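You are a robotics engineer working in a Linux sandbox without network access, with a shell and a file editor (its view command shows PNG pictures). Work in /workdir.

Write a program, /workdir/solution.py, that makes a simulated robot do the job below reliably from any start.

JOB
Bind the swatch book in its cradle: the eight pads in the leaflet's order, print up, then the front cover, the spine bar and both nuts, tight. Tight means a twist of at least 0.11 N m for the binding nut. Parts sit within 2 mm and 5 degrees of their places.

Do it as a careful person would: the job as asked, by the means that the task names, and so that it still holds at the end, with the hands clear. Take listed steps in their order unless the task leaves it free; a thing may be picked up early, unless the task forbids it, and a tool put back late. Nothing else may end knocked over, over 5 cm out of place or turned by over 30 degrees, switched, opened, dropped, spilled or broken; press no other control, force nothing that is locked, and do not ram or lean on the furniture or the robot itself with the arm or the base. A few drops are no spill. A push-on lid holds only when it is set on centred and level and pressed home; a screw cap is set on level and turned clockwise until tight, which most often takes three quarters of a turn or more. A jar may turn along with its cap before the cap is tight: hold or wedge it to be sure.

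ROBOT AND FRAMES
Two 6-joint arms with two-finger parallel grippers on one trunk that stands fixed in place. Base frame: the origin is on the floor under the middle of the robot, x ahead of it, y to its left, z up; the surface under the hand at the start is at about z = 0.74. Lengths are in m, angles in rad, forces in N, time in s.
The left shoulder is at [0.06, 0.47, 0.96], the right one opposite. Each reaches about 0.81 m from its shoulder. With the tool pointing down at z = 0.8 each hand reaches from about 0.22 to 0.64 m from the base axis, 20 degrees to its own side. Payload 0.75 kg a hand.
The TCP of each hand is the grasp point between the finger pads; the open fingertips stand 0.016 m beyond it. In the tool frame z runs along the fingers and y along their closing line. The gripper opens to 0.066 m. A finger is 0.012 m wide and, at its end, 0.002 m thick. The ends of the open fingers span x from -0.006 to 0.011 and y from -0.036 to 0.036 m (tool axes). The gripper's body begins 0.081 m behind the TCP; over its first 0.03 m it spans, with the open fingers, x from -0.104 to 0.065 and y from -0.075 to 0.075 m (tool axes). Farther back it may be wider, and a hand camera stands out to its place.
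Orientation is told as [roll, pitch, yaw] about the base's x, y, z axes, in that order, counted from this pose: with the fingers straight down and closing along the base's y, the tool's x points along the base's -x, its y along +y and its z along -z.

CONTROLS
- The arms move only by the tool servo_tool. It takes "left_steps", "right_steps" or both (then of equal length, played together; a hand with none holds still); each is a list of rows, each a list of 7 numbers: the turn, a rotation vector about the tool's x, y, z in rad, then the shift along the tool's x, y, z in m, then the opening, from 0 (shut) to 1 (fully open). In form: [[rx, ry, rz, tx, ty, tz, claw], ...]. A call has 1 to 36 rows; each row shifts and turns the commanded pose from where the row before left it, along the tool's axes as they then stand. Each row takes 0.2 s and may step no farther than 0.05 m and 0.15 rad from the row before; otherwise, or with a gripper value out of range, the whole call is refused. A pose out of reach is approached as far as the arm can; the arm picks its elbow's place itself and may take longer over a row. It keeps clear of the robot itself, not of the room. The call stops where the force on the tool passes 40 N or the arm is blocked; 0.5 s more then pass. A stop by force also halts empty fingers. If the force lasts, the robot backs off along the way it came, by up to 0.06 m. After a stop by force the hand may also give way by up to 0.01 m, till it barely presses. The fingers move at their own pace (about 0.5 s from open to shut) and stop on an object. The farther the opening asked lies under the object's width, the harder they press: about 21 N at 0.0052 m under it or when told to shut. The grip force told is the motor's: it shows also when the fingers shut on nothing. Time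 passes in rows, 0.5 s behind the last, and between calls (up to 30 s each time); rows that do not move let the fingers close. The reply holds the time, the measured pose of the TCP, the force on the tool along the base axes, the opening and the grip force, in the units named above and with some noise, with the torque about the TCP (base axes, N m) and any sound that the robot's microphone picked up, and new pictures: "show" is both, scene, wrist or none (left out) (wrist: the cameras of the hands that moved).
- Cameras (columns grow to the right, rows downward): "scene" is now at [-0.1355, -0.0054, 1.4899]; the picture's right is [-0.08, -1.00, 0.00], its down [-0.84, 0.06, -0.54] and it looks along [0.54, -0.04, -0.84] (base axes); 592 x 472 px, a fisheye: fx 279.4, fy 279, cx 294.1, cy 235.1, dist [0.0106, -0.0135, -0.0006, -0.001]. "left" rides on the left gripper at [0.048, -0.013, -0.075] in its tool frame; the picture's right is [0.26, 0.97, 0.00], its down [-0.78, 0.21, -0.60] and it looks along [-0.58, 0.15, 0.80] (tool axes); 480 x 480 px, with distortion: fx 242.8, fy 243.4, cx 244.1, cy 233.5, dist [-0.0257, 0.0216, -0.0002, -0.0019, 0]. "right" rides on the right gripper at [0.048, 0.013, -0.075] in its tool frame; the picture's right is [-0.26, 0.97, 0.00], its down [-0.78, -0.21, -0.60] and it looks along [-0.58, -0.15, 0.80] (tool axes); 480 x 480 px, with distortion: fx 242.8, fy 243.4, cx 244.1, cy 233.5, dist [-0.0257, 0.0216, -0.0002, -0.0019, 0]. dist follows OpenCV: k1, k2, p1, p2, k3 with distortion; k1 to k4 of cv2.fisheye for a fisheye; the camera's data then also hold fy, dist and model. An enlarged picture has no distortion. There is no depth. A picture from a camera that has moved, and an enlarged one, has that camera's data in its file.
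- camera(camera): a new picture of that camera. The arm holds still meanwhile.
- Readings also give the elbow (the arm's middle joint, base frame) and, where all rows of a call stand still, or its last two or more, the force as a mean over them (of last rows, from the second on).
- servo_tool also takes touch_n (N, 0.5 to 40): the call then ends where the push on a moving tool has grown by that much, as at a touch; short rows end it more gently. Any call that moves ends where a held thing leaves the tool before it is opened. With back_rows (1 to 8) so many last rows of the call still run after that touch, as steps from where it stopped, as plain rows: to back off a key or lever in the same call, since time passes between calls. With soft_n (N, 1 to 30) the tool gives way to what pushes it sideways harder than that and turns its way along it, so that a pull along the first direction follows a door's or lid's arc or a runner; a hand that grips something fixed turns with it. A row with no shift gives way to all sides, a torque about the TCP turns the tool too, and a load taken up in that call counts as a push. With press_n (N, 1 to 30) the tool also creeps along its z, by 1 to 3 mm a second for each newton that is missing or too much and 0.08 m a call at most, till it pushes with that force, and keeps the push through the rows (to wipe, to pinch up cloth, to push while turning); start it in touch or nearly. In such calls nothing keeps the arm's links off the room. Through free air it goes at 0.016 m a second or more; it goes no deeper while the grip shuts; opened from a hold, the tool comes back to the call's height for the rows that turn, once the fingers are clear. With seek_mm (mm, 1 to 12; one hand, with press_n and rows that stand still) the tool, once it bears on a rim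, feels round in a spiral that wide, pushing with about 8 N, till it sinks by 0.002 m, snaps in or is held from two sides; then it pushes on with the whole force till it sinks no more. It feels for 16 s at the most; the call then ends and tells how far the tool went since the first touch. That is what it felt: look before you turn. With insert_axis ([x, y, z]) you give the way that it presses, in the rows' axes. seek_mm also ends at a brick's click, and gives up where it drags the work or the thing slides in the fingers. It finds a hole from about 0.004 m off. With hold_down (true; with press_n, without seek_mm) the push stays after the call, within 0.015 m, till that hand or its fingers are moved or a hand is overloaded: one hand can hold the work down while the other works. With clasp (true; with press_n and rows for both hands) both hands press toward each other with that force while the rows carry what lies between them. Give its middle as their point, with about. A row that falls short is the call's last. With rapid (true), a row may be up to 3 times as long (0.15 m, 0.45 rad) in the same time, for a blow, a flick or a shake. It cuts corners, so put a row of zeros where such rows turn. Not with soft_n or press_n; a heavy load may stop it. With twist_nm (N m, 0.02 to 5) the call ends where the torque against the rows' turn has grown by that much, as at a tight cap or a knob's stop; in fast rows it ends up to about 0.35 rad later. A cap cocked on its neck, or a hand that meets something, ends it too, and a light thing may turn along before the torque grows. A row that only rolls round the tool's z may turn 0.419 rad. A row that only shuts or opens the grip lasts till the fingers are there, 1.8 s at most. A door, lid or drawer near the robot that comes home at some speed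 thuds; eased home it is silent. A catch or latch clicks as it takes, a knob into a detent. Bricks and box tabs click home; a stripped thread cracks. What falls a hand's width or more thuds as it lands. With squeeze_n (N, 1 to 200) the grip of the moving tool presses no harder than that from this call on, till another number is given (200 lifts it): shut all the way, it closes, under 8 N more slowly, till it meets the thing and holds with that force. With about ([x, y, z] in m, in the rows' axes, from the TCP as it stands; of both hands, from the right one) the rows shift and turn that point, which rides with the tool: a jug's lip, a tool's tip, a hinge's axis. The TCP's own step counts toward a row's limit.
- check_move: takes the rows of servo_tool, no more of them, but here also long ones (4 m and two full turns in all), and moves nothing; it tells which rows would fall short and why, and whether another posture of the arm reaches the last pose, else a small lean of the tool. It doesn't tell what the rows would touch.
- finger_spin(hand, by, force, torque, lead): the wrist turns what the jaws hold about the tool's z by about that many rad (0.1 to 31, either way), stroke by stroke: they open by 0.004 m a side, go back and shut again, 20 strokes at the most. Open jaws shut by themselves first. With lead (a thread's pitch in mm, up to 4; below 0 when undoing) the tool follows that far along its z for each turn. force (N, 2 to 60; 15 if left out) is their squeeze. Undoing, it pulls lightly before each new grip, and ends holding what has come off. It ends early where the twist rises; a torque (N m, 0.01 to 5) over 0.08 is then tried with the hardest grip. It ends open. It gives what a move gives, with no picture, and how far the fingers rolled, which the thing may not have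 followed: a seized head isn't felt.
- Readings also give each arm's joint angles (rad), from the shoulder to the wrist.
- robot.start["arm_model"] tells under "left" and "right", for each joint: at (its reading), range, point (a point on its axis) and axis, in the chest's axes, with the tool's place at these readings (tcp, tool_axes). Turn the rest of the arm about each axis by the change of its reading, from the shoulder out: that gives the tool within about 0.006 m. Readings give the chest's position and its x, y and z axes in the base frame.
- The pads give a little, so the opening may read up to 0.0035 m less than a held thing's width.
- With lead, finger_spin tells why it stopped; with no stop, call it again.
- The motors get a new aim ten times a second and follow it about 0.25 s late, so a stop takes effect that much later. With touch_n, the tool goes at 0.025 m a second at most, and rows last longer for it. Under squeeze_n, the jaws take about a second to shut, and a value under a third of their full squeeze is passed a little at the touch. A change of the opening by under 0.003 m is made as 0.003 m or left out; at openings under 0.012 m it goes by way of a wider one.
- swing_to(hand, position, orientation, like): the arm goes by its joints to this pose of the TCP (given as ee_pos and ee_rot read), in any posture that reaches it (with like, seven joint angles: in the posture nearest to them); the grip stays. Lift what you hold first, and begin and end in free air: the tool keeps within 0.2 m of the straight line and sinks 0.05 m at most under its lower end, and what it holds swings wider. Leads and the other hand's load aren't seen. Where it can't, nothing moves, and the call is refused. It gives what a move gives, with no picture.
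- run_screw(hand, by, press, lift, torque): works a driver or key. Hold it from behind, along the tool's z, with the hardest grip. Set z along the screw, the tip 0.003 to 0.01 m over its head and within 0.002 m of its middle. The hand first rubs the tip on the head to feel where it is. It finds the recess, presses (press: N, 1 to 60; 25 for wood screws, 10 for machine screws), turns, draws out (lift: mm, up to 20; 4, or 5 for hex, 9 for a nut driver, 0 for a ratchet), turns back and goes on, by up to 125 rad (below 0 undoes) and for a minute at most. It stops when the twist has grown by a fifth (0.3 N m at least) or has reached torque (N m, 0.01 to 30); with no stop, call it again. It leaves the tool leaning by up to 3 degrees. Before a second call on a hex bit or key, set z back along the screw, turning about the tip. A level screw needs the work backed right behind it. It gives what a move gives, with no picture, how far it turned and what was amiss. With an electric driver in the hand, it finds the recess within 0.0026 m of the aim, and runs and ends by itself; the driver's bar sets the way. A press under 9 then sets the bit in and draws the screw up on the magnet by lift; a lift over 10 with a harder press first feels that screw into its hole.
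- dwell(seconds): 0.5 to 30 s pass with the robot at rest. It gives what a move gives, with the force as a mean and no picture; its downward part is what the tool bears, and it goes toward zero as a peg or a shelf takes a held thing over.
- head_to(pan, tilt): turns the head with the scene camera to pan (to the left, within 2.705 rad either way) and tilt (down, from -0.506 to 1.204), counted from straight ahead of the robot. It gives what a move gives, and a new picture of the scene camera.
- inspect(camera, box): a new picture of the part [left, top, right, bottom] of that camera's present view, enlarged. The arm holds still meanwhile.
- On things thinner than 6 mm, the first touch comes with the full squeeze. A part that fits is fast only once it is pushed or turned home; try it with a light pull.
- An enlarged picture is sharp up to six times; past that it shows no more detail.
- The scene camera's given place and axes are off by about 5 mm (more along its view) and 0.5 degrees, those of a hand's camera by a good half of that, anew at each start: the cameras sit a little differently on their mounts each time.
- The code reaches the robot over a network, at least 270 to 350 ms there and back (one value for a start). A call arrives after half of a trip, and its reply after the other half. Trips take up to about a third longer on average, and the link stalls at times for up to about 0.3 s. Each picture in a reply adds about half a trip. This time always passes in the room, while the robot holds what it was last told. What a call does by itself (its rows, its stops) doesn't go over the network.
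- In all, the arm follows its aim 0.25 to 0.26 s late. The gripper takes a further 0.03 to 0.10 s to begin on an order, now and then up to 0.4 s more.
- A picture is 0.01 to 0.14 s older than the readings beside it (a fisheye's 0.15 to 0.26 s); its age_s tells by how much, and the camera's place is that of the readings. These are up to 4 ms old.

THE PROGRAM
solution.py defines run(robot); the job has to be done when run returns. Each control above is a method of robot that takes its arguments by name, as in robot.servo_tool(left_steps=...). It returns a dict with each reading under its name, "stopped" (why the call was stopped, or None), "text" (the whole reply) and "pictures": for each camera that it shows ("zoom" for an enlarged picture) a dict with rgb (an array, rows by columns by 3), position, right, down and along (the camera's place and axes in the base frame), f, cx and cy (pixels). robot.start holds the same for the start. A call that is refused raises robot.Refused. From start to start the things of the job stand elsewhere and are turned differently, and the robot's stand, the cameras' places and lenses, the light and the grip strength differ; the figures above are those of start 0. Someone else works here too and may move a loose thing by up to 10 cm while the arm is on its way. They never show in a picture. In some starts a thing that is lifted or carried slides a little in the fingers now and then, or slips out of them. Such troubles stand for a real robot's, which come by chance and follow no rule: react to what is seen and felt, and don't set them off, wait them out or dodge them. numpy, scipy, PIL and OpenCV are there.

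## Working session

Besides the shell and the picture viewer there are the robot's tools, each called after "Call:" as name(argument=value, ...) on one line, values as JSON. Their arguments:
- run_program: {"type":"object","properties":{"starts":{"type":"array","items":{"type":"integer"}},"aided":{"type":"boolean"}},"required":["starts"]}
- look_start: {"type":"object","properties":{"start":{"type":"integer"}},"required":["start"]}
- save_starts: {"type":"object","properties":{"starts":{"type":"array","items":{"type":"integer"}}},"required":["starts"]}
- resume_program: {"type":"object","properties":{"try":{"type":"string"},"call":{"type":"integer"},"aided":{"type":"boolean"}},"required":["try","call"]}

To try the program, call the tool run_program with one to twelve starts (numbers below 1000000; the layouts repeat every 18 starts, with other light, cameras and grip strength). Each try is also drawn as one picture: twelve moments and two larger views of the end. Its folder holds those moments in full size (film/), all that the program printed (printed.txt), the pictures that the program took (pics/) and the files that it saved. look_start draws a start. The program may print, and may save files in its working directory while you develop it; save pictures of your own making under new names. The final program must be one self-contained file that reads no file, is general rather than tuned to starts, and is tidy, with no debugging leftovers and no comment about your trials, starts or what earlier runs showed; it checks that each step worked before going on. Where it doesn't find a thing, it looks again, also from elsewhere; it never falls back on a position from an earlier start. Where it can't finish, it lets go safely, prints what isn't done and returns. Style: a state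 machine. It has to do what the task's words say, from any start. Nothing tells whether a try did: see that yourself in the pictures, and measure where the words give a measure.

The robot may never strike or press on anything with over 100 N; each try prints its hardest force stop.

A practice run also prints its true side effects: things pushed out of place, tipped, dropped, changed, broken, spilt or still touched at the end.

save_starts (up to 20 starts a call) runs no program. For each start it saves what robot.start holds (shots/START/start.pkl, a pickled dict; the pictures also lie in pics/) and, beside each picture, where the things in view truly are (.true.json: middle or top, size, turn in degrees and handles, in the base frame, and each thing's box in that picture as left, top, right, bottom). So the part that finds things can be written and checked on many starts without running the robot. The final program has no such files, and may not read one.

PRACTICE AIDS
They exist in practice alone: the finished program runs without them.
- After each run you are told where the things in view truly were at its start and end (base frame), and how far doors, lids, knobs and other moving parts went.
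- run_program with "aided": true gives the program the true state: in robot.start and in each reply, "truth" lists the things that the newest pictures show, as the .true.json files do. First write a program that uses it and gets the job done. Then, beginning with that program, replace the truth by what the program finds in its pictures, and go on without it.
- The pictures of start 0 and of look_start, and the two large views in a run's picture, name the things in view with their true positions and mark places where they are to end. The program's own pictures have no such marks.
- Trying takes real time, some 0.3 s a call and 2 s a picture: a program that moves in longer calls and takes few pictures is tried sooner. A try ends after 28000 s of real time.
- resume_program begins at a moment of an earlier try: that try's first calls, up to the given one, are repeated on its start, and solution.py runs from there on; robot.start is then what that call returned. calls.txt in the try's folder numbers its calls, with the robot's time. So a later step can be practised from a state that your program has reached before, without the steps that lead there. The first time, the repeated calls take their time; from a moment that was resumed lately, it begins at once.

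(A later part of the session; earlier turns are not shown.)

```bash
cd /workdir; cat src/e_find.py src/f_grasp.py
```

```text
# ---------------------------------------------------------------- finding the parts from the head

TABLE_Z, REST_Z, RAIL_Z, BACK_Z, RAIL_PITCH = 0.74, 0.746, 0.758, 0.765, 0.084


class Plan:
    """The table as from straight above, put together from several views; rows run along x, columns along y."""

    def __init__(self, views, z, low, high, cell):
        self.low, self.cell, self.z = np.array(low), cell, z
        x, y = np.meshgrid(np.arange(low[0], high[0], cell), np.arange(low[1], high[1], cell), indexing="ij")
        points = np.stack([x, y, np.full_like(x, z)], -1)
        total, weight = np.zeros(x.shape + (3,), np.float32), np.zeros(x.shape, np.float32)
        for view in views:
            uv = view.project(points)
            w = np.minimum(uv, np.array(view.rgb.shape[1::-1]) - 1 - uv).min(-1).astype(np.float32) * view.shows(uv)
            total += view.colours(uv) * w[..., None]
            weight += w
        self.known = weight > 0
        self.image = total / np.maximum(weight, 1e-6)[..., None]
        seen = self.image[self.known]
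        plain = seen[np.ptp(np.log(seen + 10), axis=1) < 0.35]
        self.grey = np.median(plain[plain.sum(1) > np.percentile(plain.sum(1), 30)], axis=0)
        self.image[~self.known] = self.grey

    def point(self, row, column):
        return self.low + self.cell * np.array([row, column])

    def plates(self, shapes, count):
        """For each shape, the poses at which the picture has the most of its outline."""
        image = np.sqrt(self.image + 8)
        height, width = image.shape[:2]
        side = int(np.hypot(height, width))
        found = [[] for _ in shapes]
        for yaw in np.radians(np.arange(-180, 0, 3.0)):
            c, s = np.cos(yaw), np.sin(yaw)
            A = np.array([[s, c, 0], [c, -s, 0]])
            A[:, 2] = np.array([width, height]) / 2 - A[:, :2] @ [side / 2, side / 2]
            turned = cv2.warpAffine(image, A, (side, side), flags=cv2.INTER_LINEAR | cv2.WARP_INVERSE_MAP, borderMode=cv2.BORDER_REPLICATE)
            inside = cv2.warpAffine(self.known.astype(np.uint8), A, (side, side), flags=cv2.WARP_INVERSE_MAP)
            along, across = cv2.Sobel(turned, -1, 1, 0, scale=0.125), cv2.Sobel(turned, -1, 0, 1, scale=0.125)
            for shape, best in zip(shapes, found):
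                a, b = round(shape.length / 2 / self.cell), round(shape.width / 2 / self.cell)
                long = self.edge_strength(across, (a // 2, 1))
                short = self.edge_strength(along, (1, 3 * b // 2))
                score = sum(np.roll(long, (i * b, j * a // 4), (0, 1)) for i in (1, -1) for j in (3, 1, -1, -3)) / 12
                score = inside * (score + (np.roll(short, a, 1) + np.roll(short, -a, 1)) / 6)
                if shape is BAR:
                    face = cv2.blur(turned, (3 * a // 2, b)) / np.sqrt(self.grey + 8)
                    score *= (face.min(-1) > 0.92) & (np.ptp(face, axis=-1) < 0.15)
                for v, u in zip(*np.nonzero((score > 0.45) & (score == cv2.dilate(score, np.ones((15, 15)))))):
                    column, row = A @ [u, v, 1]
                    best.append((score[v, u], *self.point(row, column), yaw))
        return [self.distinct(best, count) for best in found]

    def tint(self, colour):
        return np.log((colour + 10) / (self.grey + 10))

    def spots(self, count):
        """Small spots that are more like brass than nearly all that lies around them."""
        tint = self.tint(self.image)
        brass = np.clip(np.minimum(tint[..., 0], tint[..., 1] + 0.05) - tint[..., 2], 0, 1.2).astype(np.float32)
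        brass = cv2.GaussianBlur(brass, (0, 0), 0.003 / self.cell)
        around = np.sort([np.roll(brass, np.round(way[:2] / self.cell).astype(int), (0, 1)) for way in ring(0, 0.018, 16)[0]], axis=0)
        score = cv2.GaussianBlur(brass - around[-3], (0, 0), 1.0) * (brass > 0.4)
        peaks = np.nonzero((score > 0.1) & (score == cv2.dilate(score, np.ones((9, 9)))))
        return self.distinct([(score[r, c], *self.point(r, c), 0.0) for r, c in zip(*peaks)], count)

    def locate(self, view, spread):
        """The camera pose near the view's own at which its colours agree best with the plan's, and how well."""
        def marks(image):
            log = np.log(image + 15)
            return log - 0.7 * log.mean(-1, keepdims=True)

        rows, columns = np.nonzero(self.known[::4, ::4])
        points = np.column_stack([self.low + 4 * self.cell * np.column_stack([rows, columns]), np.full(len(rows), self.z)])
        near = view.shows(view.project(points), -40) & (unit(points - view.pose[:3, 3]) @ view.pose[:3, 2] > 0.6)
        if near.sum() < 100:
            return view.pose, 0.0
        keep = np.flatnonzero(near)[::1 + near.sum() // 1200]
        points = points[keep]
        expected = marks(cv2.GaussianBlur(self.image, (0, 0), 1.5))[4 * rows[keep], 4 * columns[keep]]
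        seen = marks(cv2.GaussianBlur(view.image, (0, 0), 3))
        random = np.random.default_rng(0)
        mean, scatter = np.zeros(6), np.diag(np.square(spread))
        for count in [500] + 11 * [120]:
            trials = random.multivariate_normal(mean, scatter, count)
            uv = view.pixels(np.array([apply(inverse(view.pose @ small(x)), points) for x in trials]))
            w = view.shows(uv)[..., None].astype(np.float32)
            a, b = cv2.remap(seen, uv.astype(np.float32), None, cv2.INTER_NEAREST), expected[None]
            a, b = [w * (m - (w * m).sum(1, keepdims=True) / (w.sum(1, keepdims=True) + 1)) for m in (a, b)]
            score = (a * b).sum((1, 2)) / np.sqrt((a * a).sum((1, 2)) * (b * b).sum((1, 2)) + 1e-6)
            best = trials[np.argsort(0.004 * np.square(trials / spread).sum(1) - score)[:16]]
            scatter = 0.3 * scatter + 0.7 * np.cov(best.T) + 0.2 * np.outer(best.mean(0) - mean, best.mean(0) - mean)
            mean = best.mean(0)
        return view.pose @ small(mean), score.max()

    @staticmethod
    def edge_strength(gradient, window):
        g = cv2.blur(gradient, window)
        g = cv2.dilate(cv2.transform(g * g, np.ones((1, 3))), np.ones((3, 1) if window[1] == 1 else (1, 3)))
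        return g / (g + 0.35 ** 2)

    @staticmethod
    def distinct(found, count):
        kept = []
        for _, x, y, yaw in sorted(found, reverse=True):
            if len(kept) < count and all(np.hypot(x - k[0], y - k[1]) > 0.012 for k in kept):
                kept.append((x, y, yaw))
        return kept


COLOURS = {"purple": (0.0, -0.64, 0.05), "blue": (-0.75, -0.14, 0.37), "green": (-0.69, -0.02, -0.52),
           "yellow": (0.5, 0.45, -0.6), "orange": (0.45, 0.03, -0.7), "red": (0.4, -0.78, -0.62),
           "pink": (0.45, 0.12, 0.33), "white": (0.53, 0.56, 0.58), "black": (-0.65, -0.6, -0.52),
           "steel": (0.23, 0.26, 0.3), "brass": (-0.1, -0.25, -1.0)}
PAD_COLOURS = list(COLOURS)[:8]


def colour_gap(tint, name):
    """How unlike a named colour a tint is; tints are logarithms of a colour over the table's."""
    d = tint - COLOURS[name]
    return np.hypot(np.linalg.norm(d - d.mean()), 0.6 * d.mean())


def sighted(views, shape, M, reach=7):
    """Fits a flat-lying part; gives its pose, a grade from 0 to 1, and its colour."""
    views = [v for v in views if v.shows(v.project(M[:3, 3]), 0)]
    if not views:
        return M, 0.0, np.zeros(3)
    M, fit = fit_part(views, shape, M, ON_TABLE * [0.004, 0.004, 1, 1, 1, 0.04], reach)
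    k = int(np.argmax([s.share for s in fit.searches]))
    colour = face_colour(views[k], shape, inverse(views[k].pose) @ M)
    if colour is None:
        return M, 0.0, np.zeros(3)
    marks = fit.support(k, (POST,)) if shape is BACK else fit.support(k, (HOLE,))
    return levelled(M), min(fit.support(k, (RIM,)) + 0.1, marks + 0.35, 1.0), colour


def bored(view, M, colour):
    """Whether a nut's face shows one colour all round a darker bore."""
    uv = view.project(apply(M, np.vstack([np.zeros(3), NUT.face])))
    tints = np.log((view.colours(uv) + 20) / (colour + 20))
    return view.shows(uv).all() and tints[0, :2].mean() < -0.3 and np.abs(tints[1:]).max() < 0.3


def find_parts(plan, views, ground):
    """All parts that lie in view, as {name: [pose, ...]} with the likeliest first."""
    plates, bars = plan.plates([PAD, BAR], 18)
    seen = []
    for x, y, yaw in plates:
        M, grade, colour = max((sighted(views, PAD, flat(x, y, RAIL_Z + PAD.thickness, yaw + turn)) for turn in (0, np.pi)),
                               key=lambda s: s[1])
        name = min(PAD_COLOURS + ["black"], key=lambda n: colour_gap(plan.tint(colour), n))
        if colour_gap(plan.tint(colour), name) > 0.45:
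            continue
        if name != "black":
            seen.append((name, M, grade))
            continue
        back = max((sighted(views, BACK, flat(x + dx, y, BACK_Z, yaw)) for dx in (-0.004, 0.004)), key=lambda s: s[1])
        if back[1] > 0.7:
            seen.append(("back", *back[:2]))
        else:
            seen.append(("cover", *sighted(views, COVER, flat(*M[:2, 3], RAIL_Z + COVER.thickness, yaw_of(M)))[:2]))
    for x, y, yaw in bars[:8]:
        seen.append(("bar", *sighted(views, BAR, flat(x, y, RAIL_Z + BAR.thickness, yaw))[:2]))
    eye = views[0].pose[:3, 3]
    for x, y, _ in plan.spots(20):
        heights = np.arange(TABLE_Z + 0.09, TABLE_Z - 0.0005, -0.002)
        centres = eye + np.outer((eye[2] - heights - 0.007) / (eye[2] - plan.z), [x, y, plan.z] - eye)
        k = np.argmax(ground.under(centres) > heights - 0.001)
        M, grade, colour = sighted(views, NUT, flat(*centres[k, :2], heights[k] + NUT.thickness, 0), 5)
        if grade and colour_gap(plan.tint(colour), "brass") < 0.7 and any(bored(view, M, colour) for view in views):
            seen.append(("nut", M, grade + 0.3))
    found = {}
    for name, M, grade in sorted(seen, key=lambda s: -s[2]):
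        if grade > 0.7 and all(np.linalg.norm((M - N)[:2, 3]) > 0.015 for N in found.get(name, [])):
            found.setdefault(name, []).append(M)
    return found


def read_leaflet(view):
    """The pads' colours as panels 2 to 9 of the leaflet show them and the leaflet's corners in the picture, or None."""
    light = cv2.GaussianBlur(view.image.min(-1), (0, 0), 0.8)
    readings = []
    for level in np.percentile(light, 98) * np.arange(0.92, 0.6, -0.04):
        paper = cv2.morphologyEx((light > level).astype(np.uint8), cv2.MORPH_CLOSE, np.ones((5, 5)))
        paper = cv2.drawContours(paper, cv2.findContours(paper, cv2.RETR_EXTERNAL, cv2.CHAIN_APPROX_NONE)[0], -1, 1, -1)
        outlines = cv2.findContours(cv2.morphologyEx(paper, cv2.MORPH_OPEN, np.ones((31, 31))), cv2.RETR_EXTERNAL, cv2.CHAIN_APPROX_NONE)[0]
        if not outlines:
            continue
        outline = max(outlines, key=cv2.contourArea)[:, 0]
        corners = np.float32([outline[np.argmax(outline @ way)] for way in ((-1, -1), (1, -1), (1, 1), (-1, 1))])
        if cv2.contourArea(corners) < 0.05 * light.size:
            continue
        sheet = cv2.warpPerspective(view.image, cv2.getPerspectiveTransform(corners, np.float32([[0, 0], [500, 0], [500, 400], [0, 400]])), (500, 400))
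        white = np.percentile(sheet.reshape(-1, 3), 75, axis=0)
        tints = []
        for panel in range(1, 9):
            u, v = 58 + 96 * (panel % 5), 99 + 114 * (panel // 5)
            tints.append(np.log((np.median(sheet[v - 4:v + 5, u - 18:u + 19], axis=(0, 1)) + 10) / (white + 10)) + 0.5)
        gaps = np.array([[colour_gap(tint, name) for name in PAD_COLOURS] for tint in tints])
        panels, colours = linear_sum_assignment(gaps)
        readings.append((gaps[panels, colours].max(), [PAD_COLOURS[k] for k in colours], corners))
    best = min(readings, key=lambda r: r[0], default=None)
    return best[1:] if best and best[0] < 0.4 else None


class Head:
    """The scene camera. Its axes, levelled on the pads, are the table's axes for everything else."""

    AIMS = [(-0.1, 0.8), (0.1, 0.7), (-0.3, 0.9)]

    def __init__(self, robot):
        self.robot, self.error, self.turns, self.levelled = robot, np.eye(4), 0, False
        self.whole = self.leaflet = self.plan = None

    def turn(self):
        """Takes the next of its aims."""
        pan, tilt = self.AIMS[self.turns % len(self.AIMS)]
        self.turns += 1
        self.whole = View(self.robot.head_to(pan=pan, tilt=tilt)["pictures"]["scene"])

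    def zoom(self, point, half):
        size = np.array(self.whole.rgb.shape[1::-1])
        u, v = np.clip(self.whole.project(np.array(point, float)), half, size - half).astype(int).tolist()
        view = View(self.robot.inspect(camera="scene", box=[u - half, v - half, u + half, v + half])["pictures"]["zoom"])
        view.pose = self.whole.pose @ self.error @ inverse(self.whole.pose) @ view.pose
        if self.leaflet is not None:
            view.cover(self.leaflet @ view.pose[:3, :3], 3)
        return view

    def aside(self, seen, point):
        """How far a point lies from the line of sight to another."""
        eye = self.views[0].pose[:3, 3]
        return np.linalg.norm(np.cross(unit(seen - eye), point - eye))

    def read_order(self):
        view = self.zoom([0.8, 0.02, 0.87], 100)
        reading = read_leaflet(view)
        if reading:
            self.leaflet = view.rays(reading[1])
            return reading[0]
        return None

    def survey(self, ground):
        self.views = [self.zoom([0.49, y, 0.76], 70) for y in (0.24, -0.07, -0.38)]
        return self.find(ground)

    def find(self, ground):
        self.plan = Plan(self.views, 0.762, (0.22, -0.6), (0.82, 0.5), 0.002)
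        return find_parts(self.plan, self.views, ground)

    def level(self, names, found, ground):
        """Levels the camera on the named pads, and finds the parts anew."""
        for _ in range(2):
            self.tilt([found[name][0] for name in names if name in found])
            found = self.find(ground)
        self.levelled = True
        return found

    def tilt(self, pads):
        """Corrects the camera's height and tilt so that pads on their rails come out at their true size."""
        eye = self.views[0].pose[:3, 3].copy()
        H, g = np.diag(1 / np.square([0.008, 0.01, 0.01])), np.zeros(3)
        for M in pads:
            N, _ = fit_part([v for v in self.views if v.shows(v.project(M[:3, 3]), 30)], PAD, M, np.array([0.03] * 3 + [0.01, 0.01, 0.04]), 4)
            lever = np.array([1, N[1, 3] - eye[1], eye[0] - N[0, 3]]) / 0.001
            H += np.outer(lever, lever)
            g += lever * (M[2, 3] - N[2, 3]) / 0.001
        x = np.linalg.solve(H, g)
        change = shift(eye) @ small([0, 0, x[0], x[1], x[2], 0]) @ shift(-eye)
        self.error = inverse(self.whole.pose) @ change @ self.whole.pose @ self.error
        self.leaflet = self.leaflet @ change[:3, :3].T
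        for view in self.views:
            view.pose = change @ view.pose


# ---------------------------------------------------------------- choosing grasps

TOE = shift(Fingers.TOE)
UNDERSIDE = np.array([[x, side * y, z] for side in (1, -1) for x, y, z in (
    (-0.103, 0.021, -0.095), (-0.07, 0.021, -0.085), (-0.045, 0.02, -0.075), (-0.03, 0.075, -0.081))])
OPEN_FINGERS = np.array([[x, side * y, z] for side in (1, -1) for x, y, z in ((0.0, 0.02, 0.015), (-0.006, 0.024, 0.0), (0.01, 0.02, 0.015))])


class Ground:
    """How high things stand on the table: boxes given by the pose of their top face, their length and their width."""

    def __init__(self, level, boxes=()):
        self.level, self.boxes = level, [(inverse(levelled(M)), np.array([length, width]) / 2, M[2, 3]) for M, length, width in boxes]

    def under(self, points, near=0.0):
        height = np.full(len(points), self.level)
        for back, half, top in self.boxes:
            height = np.where((np.abs(apply(back, points)[:, :2]) < half + near).all(1), np.maximum(height, top), height)
        return height

    def clearance(self, points, near):
        return (points[:, 2] - self.under(points, near)).min()


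def plate_grasp(shape, end, offset, lean, side, room):
    """The tool's pose in a plate's axes, gripping its long edges with the fingers pointing along end * x.

    offset is from the middle toward the hand, side tips the wrist toward -y, and room is what is free under the plate."""
    R = leaning(0 if end > 0 else np.pi, lean, end * side)
    drop = (shape.width * np.cos(side) + shape.thickness * abs(np.sin(side))) * abs(np.sin(side))
    depth = min(max(0.0035, shape.thickness + 0.002 - drop / 2), shape.thickness + room - drop - 0.0005)
    if depth < min(0.003, 0.8 * shape.thickness):
        return None
    down = unit(R[2, 1] * R[:, 1] - EZ)
    toe = np.array([-end * offset, 0, -shape.thickness / 2]) + down * (depth - shape.thickness / 2 + drop / 2) / np.cos(side)
    return frame(R, toe) @ inverse(TOE)


def nut_grasp(lean, depth=0.01):
    """The tool's pose in a nut's axes; x is the way the fingers lean."""
    return frame(leaning(0, lean), -depth * EZ) @ inverse(TOE)


def strain(arm, tool, ground):
    """A cost for a tool pose: how near it is to the arm's limits, and its housing to the things on the table."""
    clear = ground.clearance(apply(tool, UNDERSIDE), 0.012)
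    if clear < 0.001:
        return np.inf
    q = arm.joints_for(tool, 0.001)
    margin = arm.margin(q)
    if margin < 0.012:
        return np.inf
    straight = max(0.0, 0.9 - q[2] + arm.chain.crook) / 0.15
    return (max(0.0, 0.09 - margin) / 0.025) ** 2 + straight ** 2 + (max(0.0, 0.02 - clear) / 0.01) ** 2


def best_grasp(arm, shape, poses, room, nearest=0.0):
    """The cost and the grasp that suit an arm best for a plate at all of these poses, no nearer to its middle than given."""
    sides = (0, 3, 6, 10, 14, 18) if shape.width < 0.03 else (0, 3, 6, 8)
    options = sorted(((side * np.sqrt(shape.width) / 0.9) ** 2 + ((offset - 0.03) / 0.022) ** 2 + ((lean - 30) / 12) ** 2, offset, lean, side)
                     for offset in shape.grips if offset >= nearest for lean in (24, 30, 35, 39, 43, 47, 52) for side in sides)
    end = np.sign(arm.inward * poses[0][1, 0])
    toward = np.sign(poses[0][:3, 1] @ (poses[0][:3, 3] - arm.chain.shoulder))
    best, ground = (np.inf, None), Ground(RAIL_Z + PAD.thickness)
    for cost, offset, lean, side in options:
        if cost >= best[0]:
            break
        grasp = plate_grasp(shape, end, offset, np.radians(lean), np.radians(toward * side), room)
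        for M in poses if grasp is not None else ():
            if cost < best[0]:
                cost += strain(arm, M @ grasp, ground)
        if grasp is not None and cost < best[0]:
            best = cost, grasp
            chosen = offset, lean, side  #DEV
    note("  grasp", arm.hand, len(poses), best[0], chosen if best[1] is not None else None)  #DEV
    return best


def best_azimuth(arm, point, lean, ground):
    """The cost and the nut's axes that suit an arm best for a nut whose top is at a point."""
    options = []
    for degrees in range(-30, 121, 5):
        M = flat(*point, arm.inward * np.radians(degrees))
        tool = M @ nut_grasp(lean)
        crowded = sum(ground.clearance(apply(tool, OPEN_FINGERS), near) < 0 for near in (0.0, 0.004, 0.008))
        options.append((strain(arm, tool, ground) + 3 * crowded + ((degrees - 70) / 60) ** 2, M))
    return min(options, key=lambda o: o[0])


def best_stroke(arm, point, ground):
    """The cost, the lean, and the first and last azimuth of the best clockwise swing with the fingertips at a point."""
    azimuths = np.sort(arm.inward * np.radians(np.arange(-10, 111, 2.0)))[::-1]
    best = np.inf, None, None
    for lean in np.radians([25, 33, 40, 46, 50, 54]):
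        tools = [flat(*point, a) @ nut_grasp(lean, 0.0) for a in azimuths]
        costs = np.array([strain(arm, tool, ground) for tool in tools])
        rolls = np.array([arm.joints_for(tool, 0.001)[5] for tool in tools])
        for count in (24, 20, 16, 13, 11, 9, 7):
            for k in range(len(azimuths) - count):
                part = slice(k, k + count + 1)
                cost = costs[part].max() + 40 * (24 / count - 1) / 3 + ((lean - 0.58) / 0.2) ** 2
                if cost < best[0] and np.ptp(rolls[part]) < 2:
                    best = cost, lean, azimuths[[k, k + count]]
    return best


class Winder:
    """Turns a nut on its post by swinging the leaning hand to and fro about it. End 0 is where a stroke begins.

    The fingers slip over a tight nut with a twist that rises and falls, so the twist is read thrice on the way."""

    OPEN = 0.52

    def __init__(self, arm, point, lean, azimuths):
        self.arm, self.grasp, self.azimuths = arm, nut_grasp(lean, 0.0), azimuths
        self.spots, self.leads = np.array([point, point]), np.zeros((2, 3))
        self.free_twists, self.resistance = [], 0.0

    @property
    def tight(self):
        return self.resistance > 0.25

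    def pose(self, share, offset):
        weights = np.array([1 - share, share])
        return flat(*(weights @ self.spots + offset), weights @ self.azimuths) @ self.grasp

    def swing(self, end, lift):
        """Swings to one end with the fingertips lifted by so much; gives the twists on the way, about the post and against a clockwise turn."""
        arm, twists = self.arm, []
        shares = np.linspace(1 - end, end, 2 + int(np.ptp(self.azimuths) / 0.115))[1:]
        for part in np.array_split(shares, 3 if end == 1 and lift <= 0 else 1):
            if arm.follow([arm.joints_for(self.pose(share, self.leads[end] + lift * EZ)) for share in part], 0.04, free=False, squeeze_n=200):
                raise Trouble(f"the {arm.hand} arm met something")
            twists.append((arm.moment + np.cross(arm.tool[:3, 3] - self.spots[1], arm.force))[2])
        return np.array(twists)

    def practise(self, end, lift=0.0, gain=0.7):
        """Swings with open fingers and makes up for the miss in later swings; True if they stand well."""
        self.arm.claw = self.OPEN
        twists = self.swing(end, lift)
        self.free_twists += [twists] * (len(twists) == 3)
        miss = self.spots[end] + lift * EZ - (self.arm.tool @ TOE)[:3, 3]
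        self.leads[end] = np.clip(self.leads[end] + gain * np.clip(miss, -0.005, 0.005), -0.012, 0.012)
        note("  practise", end, lift, miss * 1e3, self.leads[end] * 1e3, twists)  #DEV
        return np.hypot(*miss[:2]) < 0.002 and abs(miss[2]) < 0.0015

    def stroke(self, loose):
        """Grips and turns. Unless the nut is known to be loose, sums up what the twist has beyond that of free swings and their scatter."""
        self.arm.claw = 0.0
        twists = self.swing(1, -0.001)
        if abs(self.arm.width - NUT.width) > 0.005:
            raise Trouble("the nut isn't in the fingers")
        excess = (twists - np.median(self.free_twists, axis=0)).max()
        self.resistance = 0.0 if loose else max(0.0, self.resistance + min(excess - 0.1, 0.15))
        self.free_twists += [twists] * int(self.resistance == 0)
        note("  stroke", (self.spots[1] - (self.arm.tool @ TOE)[:3, 3]) * 1e3, twists, self.arm.width, "excess", excess, self.resistance)  #DEV
```

```bash
cd /workdir; sed -n 1,330p src/g_job.py
```

```text
# ---------------------------------------------------------------- the job

NUTS = {"first nut": -POST_X, "second nut": POST_X, "first nut again": -POST_X}
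PITCH = 0.0008


def shape_of(name):
    return NUT if name in NUTS else {"cover": COVER, "bar": BAR, "back": BACK}.get(name, PAD)


def distance(A, B):
    return np.linalg.norm((A - B)[:2, 3])


class Binder:
    """The state machine. Each state does one step, checks it and returns the next state."""

    TRIES = 6

    def __init__(self, robot):
        self.robot = robot
        self.arms = [Arm(robot, "left"), Arm(robot, "right")]
        self.head = Head(robot)
        self.todo = ["pads", "cover", "bar", *NUTS]
        self.parts, self.nuts, self.rails, self.misses = {}, [], [], []
        self.stacked, self.top, self.troubles, self.turns = 0.0, BACK, 0, 0.0
        self.arm = self.placer = self.seer = self.origin = self.drawn = None
        self.calibrated = self.on_post = False

    @property
    def shape(self):
        return shape_of(self.todo[0])

    def use(self, arm):
        """Makes an arm the working one, with the other out of its way."""
        for other in self.arms:
            if other is not arm:
                other.park()
        self.arm = arm

    def done(self):
        self.parts.pop(self.todo.pop(0), None)
        self.on_post = self.todo == ["first nut again"]
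        self.troubles, self.misses, self.turns = 0, [], self.turns * self.on_post
        return self.choose

    # -- looking

    def find(self):
        """Updates where the parts lie from the head's pictures; gives the names of those that are needed now and not seen."""
        if self.todo[0] == "pads":
            self.todo[:1] = self.head.read_order() or ["pads"]
        if self.todo[0] == "pads":
            return ["leaflet"]
        found = self.head.survey(self.ground())
        plates = [name for name in self.todo if name not in (*NUTS, "rest")] + ["back"] * (self.top is BACK)
        if not self.head.levelled and all(name in found for name in plates):
            found = self.head.level([name for name in plates if shape_of(name) is PAD], found, self.ground())
        for poses in found.values():
            poses.sort(key=lambda M: sum(distance(M, N) < 0.01 for N in self.misses) // 2)
        self.parts.update({name: found[name][0] for name in plates if name in found})
        if self.todo[0] not in NUTS:
            return [name for name in (plates[:1] if self.calibrated else plates) if name not in found]
        self.nuts = []
        for M in found.get("nut", []):
            posts = [x for x in NUTS.values()
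                     if self.head.aside(M[:3, 3], apply(self.parts["back"], [x, POST_Y, POST_HEIGHT + 0.006])) < 0.014]
            self.on_post |= NUTS[self.todo[0]] in posts
            self.nuts += [] if posts else [M]
        return [] if self.nuts or self.on_post else ["nut"]

    def survey(self):
        self.use(None)
        if self.head.whole is None:
            self.head.turn()
        for _ in Head.AIMS:
            missing = self.find()
            note("survey", missing, {k: np.round(M[:3, 3], 3).tolist() for k, M in self.parts.items()}, [M[:3, 3] * 1e3 for M in self.nuts]); keep("plan", self.head.plan.image if self.head.plan else np.zeros((9, 9, 3)))  #DEV
            truth_all(self)  #DEV
            if not missing:
                return self.choose if self.calibrated else self.calibrate
            self.head.turn()
        raise Trouble("not found: " + ", ".join(missing))

    def sight(self, arm):
        """Finds a hand's camera from the parts in its picture, and refits the arm's errors."""
        view = arm.look()
        guesses = [self.head.plan.locate(view, np.repeat([0.012, 0.045], 3) * (0.5 if arm.sightings else 1))[0], view.pose]
        best = 0, None, None
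        for view.pose in guesses:
            names = [name for name, M in self.parts.items() if name != "back" and 0.03 < (inverse(view.pose) @ M)[2, 3] < 0.35
                     and view.shows(view.project(apply(M, shape_of(name).face))).mean() > 0.4]
            for reach in (18, 8) if names else ():
                fit = Fit([(view, shape_of(name), lambda x, M=self.parts[name]: inverse(view.pose @ small(x)) @ M) for name in names],
                          np.repeat([0.015, 0.08], 3), reach)
                view.pose = view.pose @ small(fit.x)
            support = [fit.support(k, (RIM,)) for k in range(len(names))]
            if sum(support) > best[0] and np.median(support) > 0.6:
                best = sum(support), view.pose, fit.information
        note("sight", arm.hand, best[0], None if best[1] is None else gap(arm.tool @ arm.mount, best[1]) * 1e3)  #DEV
        if best[1] is not None:
            arm.sightings.append((arm.q.copy(), *best[1:]))
            arm.refit()

    def calibrate(self):
        """Lets both hands look at the parts from several sides, to learn where they truly are."""
        before = dict(self.parts)
        for arm in self.arms:
            self.use(arm)
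            arm.sightings, arm.errors = [], 0 * arm.errors
            own = sorted((M[:3, 3] for name, M in self.parts.items() if shape_of(name) is PAD), key=lambda p: arm.inward * p[1])[:4]
            near, far = min(own, key=lambda p: p[0]), max(own, key=lambda p: p[0])
            middle, book = self.parts["bar"][:3, 3], self.parts["back"][:3, 3]
            looks = [((near + far) / 2, 0.13, 0.0, 0.6), (near, 0.1, 0.4, 0.4), (0.3 * near + 0.7 * far, 0.09, -0.6, 0.7),
                     (middle - [0.02, 0.04 * arm.inward, 0], 0.1, 0.0, 0.65), ((book + middle) / 2 - 0.08 * arm.inward * EY, 0.12, -0.5, 0.8),
                     ((near + far) / 2, 0.1, -1.2, 0.6)]
            for point, height, turn, lean in looks:
                arm.travel(frame(leaning(arm.inward * (np.pi / 2 + turn), lean), point + height * EZ))
                arm.mounted = arm.mounted or arm.measure_mount()
                if arm.mounted:
                    self.sight(arm)
            note(arm.hand, "errors", arm.errors * 1e3)  #DEV
        self.use(None)
        missing = self.find()
        note("moved", missing, {k: np.round(gap(M, self.parts[k])[[0, 1, 5]] * 1e3, 1).tolist() for k, M in before.items() if distance(M, self.parts[k]) > 0.001}); keep("plan", self.head.plan.image)  #DEV
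        if missing or any(distance(M, self.parts[name]) > 0.004 for name, M in before.items() if name != "back"):
            raise Trouble("things were moved while the hands looked at them")
        if any(len(arm.sightings) < 4 for arm in self.arms):
            raise Trouble("a hand's camera doesn't show the parts")
        self.calibrated, self.troubles = True, 0
        return self.choose

    def see(self, arm, shape, M, spread, reach, tag, least=0.65):
        """A part's pose by a hand's picture, looked for around M with a spread along and about its axes; None if it isn't there."""
        view, spread = arm.look(), np.array(spread)
        for other in self.arms:
            if other is not arm and other.held is not None:
                Fingers(other.width).hide(view, inverse(view.pose) @ other.tool)
        steps = [2 * sign * np.eye(6)[k] * spread for k in (1, 0, 4, 5, 2) if spread[k] > 0.001 for sign in (1, -1)]
        best = 0.0, None
        for step in [np.zeros(6)] + steps:
            N, fit = fit_part([view], shape, M @ small(step), spread, reach)
            share = 0.5 if shape is NUT else 0.25
            grade = (1 - share) * fit.support(0, (RIM,)) + share * fit.support(0, (HOLE,))
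            if grade > best[0] + 0.02:
                best = grade, N
            if grade > 0.84:
                break
        note(tag, arm.hand, gap(M, best[1] if best[1] is not None else M) * 1e3, best[0], "*" if step.any() else "", None if tag != "above" or best[1] is None else face_colour(view, shape, inverse(view.pose) @ best[1])); snap(tag, view, (shape, best[1] if best[1] is not None else M))  #DEV
        return best[1] if best[0] > least else None

    def see_held(self, reach=8):
        """Finds how the part lies in the working hand."""
        arm, shape = self.arm, self.shape
        spread = [0.002, 0.002, 0.0002, 0.005, 0.005, 1e-5] if shape is NUT else [0.003, 0.003, 0.003, 0.05, 0.05, 0.03]
        M = self.see(arm, shape, arm.tool @ arm.held, spread, reach, "held", 0.5 if shape is NUT else 0.65)
        if M is None or abs(arm.width - shape.width) > 0.005:
            raise Trouble(f"the {self.todo[0]} has left its place in the fingers")
        arm.held = inverse(arm.tool) @ M

    def seat(self, shape, height):
        """A plate's pose on the posts with its underside at a height over the back cover."""
        return self.parts["back"] @ shift(0, POST_Y - shape.hole_y, height + shape.thickness)

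    def see_book(self, arm, top, stacked, places=(-POST_X, POST_X)):
        """Finds the top of a stack and the posts at some places as this arm sees them; True if all of them are there."""
        view, book = arm.look(), self.parts["back"]
        eye, tips = inverse(view.pose), shift(sum(places), POST_Y, POST_HEIGHT)
        for x in {-POST_X, POST_X} - set(places):
            view.cover(apply(eye @ book @ shift(x, POST_Y, stacked + NUT.thickness), np.vstack([NUT.hull, NUT.hull + 0.005 * EZ])), 3)
        if arm.held is not None:
            view.cover(apply(eye @ arm.tool @ arm.held, self.shape.hull), 3)
        layers = [(top, stacked)] + [(BarredCover(), stacked - BAR.thickness)] * (top is BAR)
        loose = [np.array([0.0006, 0.0006, 0.001, 0.02, 0.01, 0.009]) * {BACK: 0.01, BAR: 0.6}.get(top, 1)] * len(layers)

        def place(x):
            return book @ tips @ small(x[:6]) @ inverse(tips)

        def lying(x, k):
            shape, height = layers[k]
            return place(x) @ shift(0, POST_Y - shape.hole_y, height) @ small(x[6 * k + 6:6 * k + 12])

        fit = Fit([(view, Posts(stacked, [post]), lambda x: eye @ place(x)) for post in places]
                  + [(view, shape, lambda x, k=k: eye @ lying(x, k)) for k, (shape, _) in enumerate(layers)],
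                  np.concatenate([[0.003, 0.003, 0.002, 0.005, 0.005, 0.015], *loose]), 12)
        posts = [fit.support(k, (POST, TIP)) for k in range(len(places))]
        note("book", arm.hand, fit.x[:12] * 1e3, [fit.support(len(places) + k, (RIM,)) for k in range(len(layers))], posts)  #DEV
        snap("book", view, *[(shape, lying(fit.x, k)) for k, (shape, _) in enumerate(layers)], *[(Posts(stacked, places), place(fit.x))] * bool(places))  #DEV
        if fit.support(len(places), (RIM,)) < 0.6 or min(posts, default=1) < 0.35:
            return False
        self.parts["back"], self.seer = levelled(place(fit.x) @ tips) @ inverse(tips), arm if len(places) > 1 else None
        return True

    def viewpoint(self, arm, tool):
        """A tool pose over the book, tipped up about its camera as far as it takes to have both posts well in view."""
        eye = shift((tool @ arm.mount)[:3, 3])
        tips = apply(self.parts["back"], Posts(0.0).feet + POST_HEIGHT * EZ)
        for pitch in np.arange(0.0, 0.35, 0.03):
            M = eye @ frame(rot(pitch * unit(np.cross(tool[:3, 2], EZ)))) @ inverse(eye) @ tool
            X = apply(inverse(M @ arm.mount), tips)
            if (np.abs(X[:, :2]) < 0.72 * X[:, 2:]).all():
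                break
        return M

    def visit_book(self, arm, top, stacked, grasp):
        """Looks at the book from one place after another, near those for a grasp; True once it is seen as expected."""
        self.use(arm)
        arm.claw = 1.0
        for along, aside, up in ((0.0, 0.0, 0.035), (0.01, -0.012, 0.045), (-0.01, 0.008, 0.028)):
            arm.travel(self.viewpoint(arm, self.seat(PAD, POST_HEIGHT + up) @ shift(along, aside, 0) @ grasp), 0.85)
            if self.see_book(arm, top, stacked):
                return True
        return False

    def ground(self, nuts=()):
        """What is known to stand on the table, with nuts whose tops are at these poses."""
        boxes = [(M, 0.022, 0.022) for M in nuts]
        for M in self.rails:
            boxes += [(M, RAIL.length, RAIL.width), (M @ shift(0, 0, REST_Z - RAIL_Z), 0.12, RAIL_PITCH)]
        if "back" in self.parts:
            boxes += [(self.parts["back"] @ shift(0, 0, 0.005), 0.18, 0.08), (self.parts["back"] @ shift(0, 0, self.stacked - 0.003), 0.15, 0.052)]
        return Ground(TABLE_Z, boxes)

    # -- taking and leaving

    def take(self, arm, shape, M, grasp):
        """Comes down on a part that lies at about M, and grips it."""
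        nut = shape is NUT
        arm.claw = arm.claw_for(shape, 0.008)
        arm.travel(shift(0, 0, 0.027) @ M @ grasp)
        N = self.see(arm, shape, M, [0.005, 0.005, 0.0002, 0.003, 0.003, 1e-5] if nut else [0.005, 0.005, 0.003, 0.015, 0.015, 0.04], 16, "above")
        if N is not None:
            arm.hover(shift(0, 0, 0.011 if nut else 0.009) @ N @ grasp @ TOE, TOE, (0.0015, 0.003, 0.02, 0.05) if nut else (0.002, 0.004, 0.025, 0.02))
            N = self.see(arm, shape, N, [0.002, 0.002, 0.0002, 0.003, 0.003, 1e-5] if nut else [0.003, 0.003, 0.002, 0.015, 0.015, 0.02], 8, "down")
        if N is None:
            self.misses.append(M)
            raise Trouble(f"the {self.todo[0]} isn't where it was")
        arm.sink(TOE, (N @ grasp @ TOE)[2, 3])
        note("at grasp", gap(N @ grasp, arm.tool) * 1e3)  #DEV
        arm.fingers(0.0, 5, squeeze_n=200 if nut else 14)
        note("width", arm.width)  #DEV
        if abs(arm.width - shape.width) > 0.005:
            raise Trouble(f"the {self.todo[0]} isn't in the fingers")
        arm.held = inverse(arm.tool) @ N

    @staticmethod
    def release(arm, rise=0.035):
        arm.fingers(min(1.0, (arm.width + 0.014) / arm.FULL_WIDTH))
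        arm.held = None
        arm.rise(rise)

    def put_down(self, goal):
        """Sets the part in the working hand down with its top at a pose."""
        arm = self.arm
        arm.travel(shift(0, 0, 0.02) @ goal @ inverse(arm.held))
        arm.hover(shift(0, 0, 0.006) @ goal, arm.held, (0.0015, 0.003, 0.03, 0.04))
        arm.sink(arm.held, goal[2, 3] - 0.001, 0.004)
        self.release(arm)

    def choose(self):
        if SHORT[0]: shorten(self)  #DEV
        if not self.todo:
            return self.finish
        if self.todo[0] in NUTS:
            return self.screw if self.on_post else self.choose_nut
        return self.return_rest if self.todo[0] == "rest" else self.choose_plate

    def pick(self):
        self.use(self.picker)
        self.take(self.arm, self.shape, self.origin, self.grasp)
        if self.shape in (PAD, COVER) and abs(self.origin[2, 3] - self.shape.thickness - RAIL_Z) < 0.004:
            self.rails = [M for M in self.rails if distance(M, self.origin) > 0.05] + [self.origin @ shift(0, 0, -self.shape.thickness)]
        self.arm.rise(0.035)
        self.see_held(16)
        if self.shape is NUT:
            return self.set_nut if self.placer else self.relay_nut
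        return self.thread if self.placer is self.arm else self.hand_over

    # -- plates

    def choose_plate(self):
        """Settles which arm picks the next plate and which one threads it, and how they grip it."""
        shape, self.origin = self.shape, self.parts[self.todo[0]]
        seats = [self.seat(shape, height + 0.003) for height in (self.stacked, POST_HEIGHT)]
        room = max(0.0, self.origin[2, 3] - shape.thickness - REST_Z - 0.001)
        plans = []
        for arm, other in (self.arms, self.arms[::-1]):
            cost, grasp = best_grasp(arm, shape, [self.origin] + seats, min(room, 0.006))
            plans.append((cost, arm, grasp, arm, grasp))
            if cost > 5:
                (first, picking), (second, placing) = best_grasp(arm, shape, [self.origin], room, 0.05), best_grasp(other, shape, seats, 0.006)
                plans.append((first + second + 4 + 50 * (first > 9), arm, picking, other, placing))
        cost, self.picker, self.grasp, self.placer, self.placing = min(plans, key=lambda p: p[0])
        if cost > 50 and shape is PAD and self.drawn is None and self.free_rail() is not None:
            return self.draw_rest
        if np.isinf(cost):
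            raise Trouble(f"the {self.todo[0]} is out of reach")
        if self.seer is not self.placer and not self.visit_book(self.placer, self.top, self.stacked, self.placing):
            raise Trouble("the book isn't as it was")
        return self.pick

    def free_rail(self):
        """An emptied rail in the same row as the next pad, nearer to the robot; None if there is none."""
        way = -np.sign(self.origin[0, 1]) * self.origin[:3, 1]
        rails = (shift(k * RAIL_PITCH * way - PAD.thickness * EZ) @ self.origin for k in (2, 3, 1))
        return next((R for R in rails if all(distance(R, M) > 0.05 for M in self.parts.values())
                     and any(distance(R, M) < 0.11 for M in self.rails)), None)

    def slide_rest(self, arm, rail, way):
        """Grips a rest by an emptied rail and slides it over the table."""
        self.use(arm)
        _, grasp = best_grasp(arm, RAIL, [rail, shift(way) @ rail], 0.004)
        if grasp is None:
            raise Trouble("the rest is out of reach")
        arm.claw = arm.claw_for(RAIL, 0.013)
        arm.travel(shift(0, 0, 0.025) @ rail @ grasp)
        arm.hover(shift(0, 0, 0.012) @ rail @ grasp @ TOE, TOE, (0.003, 0.004, 0.03, 0.02))
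        reached = arm.sink(TOE, (rail @ grasp @ TOE)[2, 3])
        snap("rail", arm.look(), (RAIL, rail))  #DEV
        if reached:
            arm.fingers(0.0, 5, squeeze_n=14)
        note("rail", reached, arm.width)  #DEV
        if not reached or abs(arm.width - RAIL.width) > 0.005:
            raise Trouble("the rest's rail isn't in the fingers")
        start = arm.tool
        arm.glide(shift(way) @ start, 0.005, free=False)
        moved = shift((arm.tool - start)[:3, 3] * [1, 1, 0])
        note("slid", way * 1e3, gap(start, arm.tool) * 1e3, moved[:3, 3] * 1e3, arm.force)  #DEV
```

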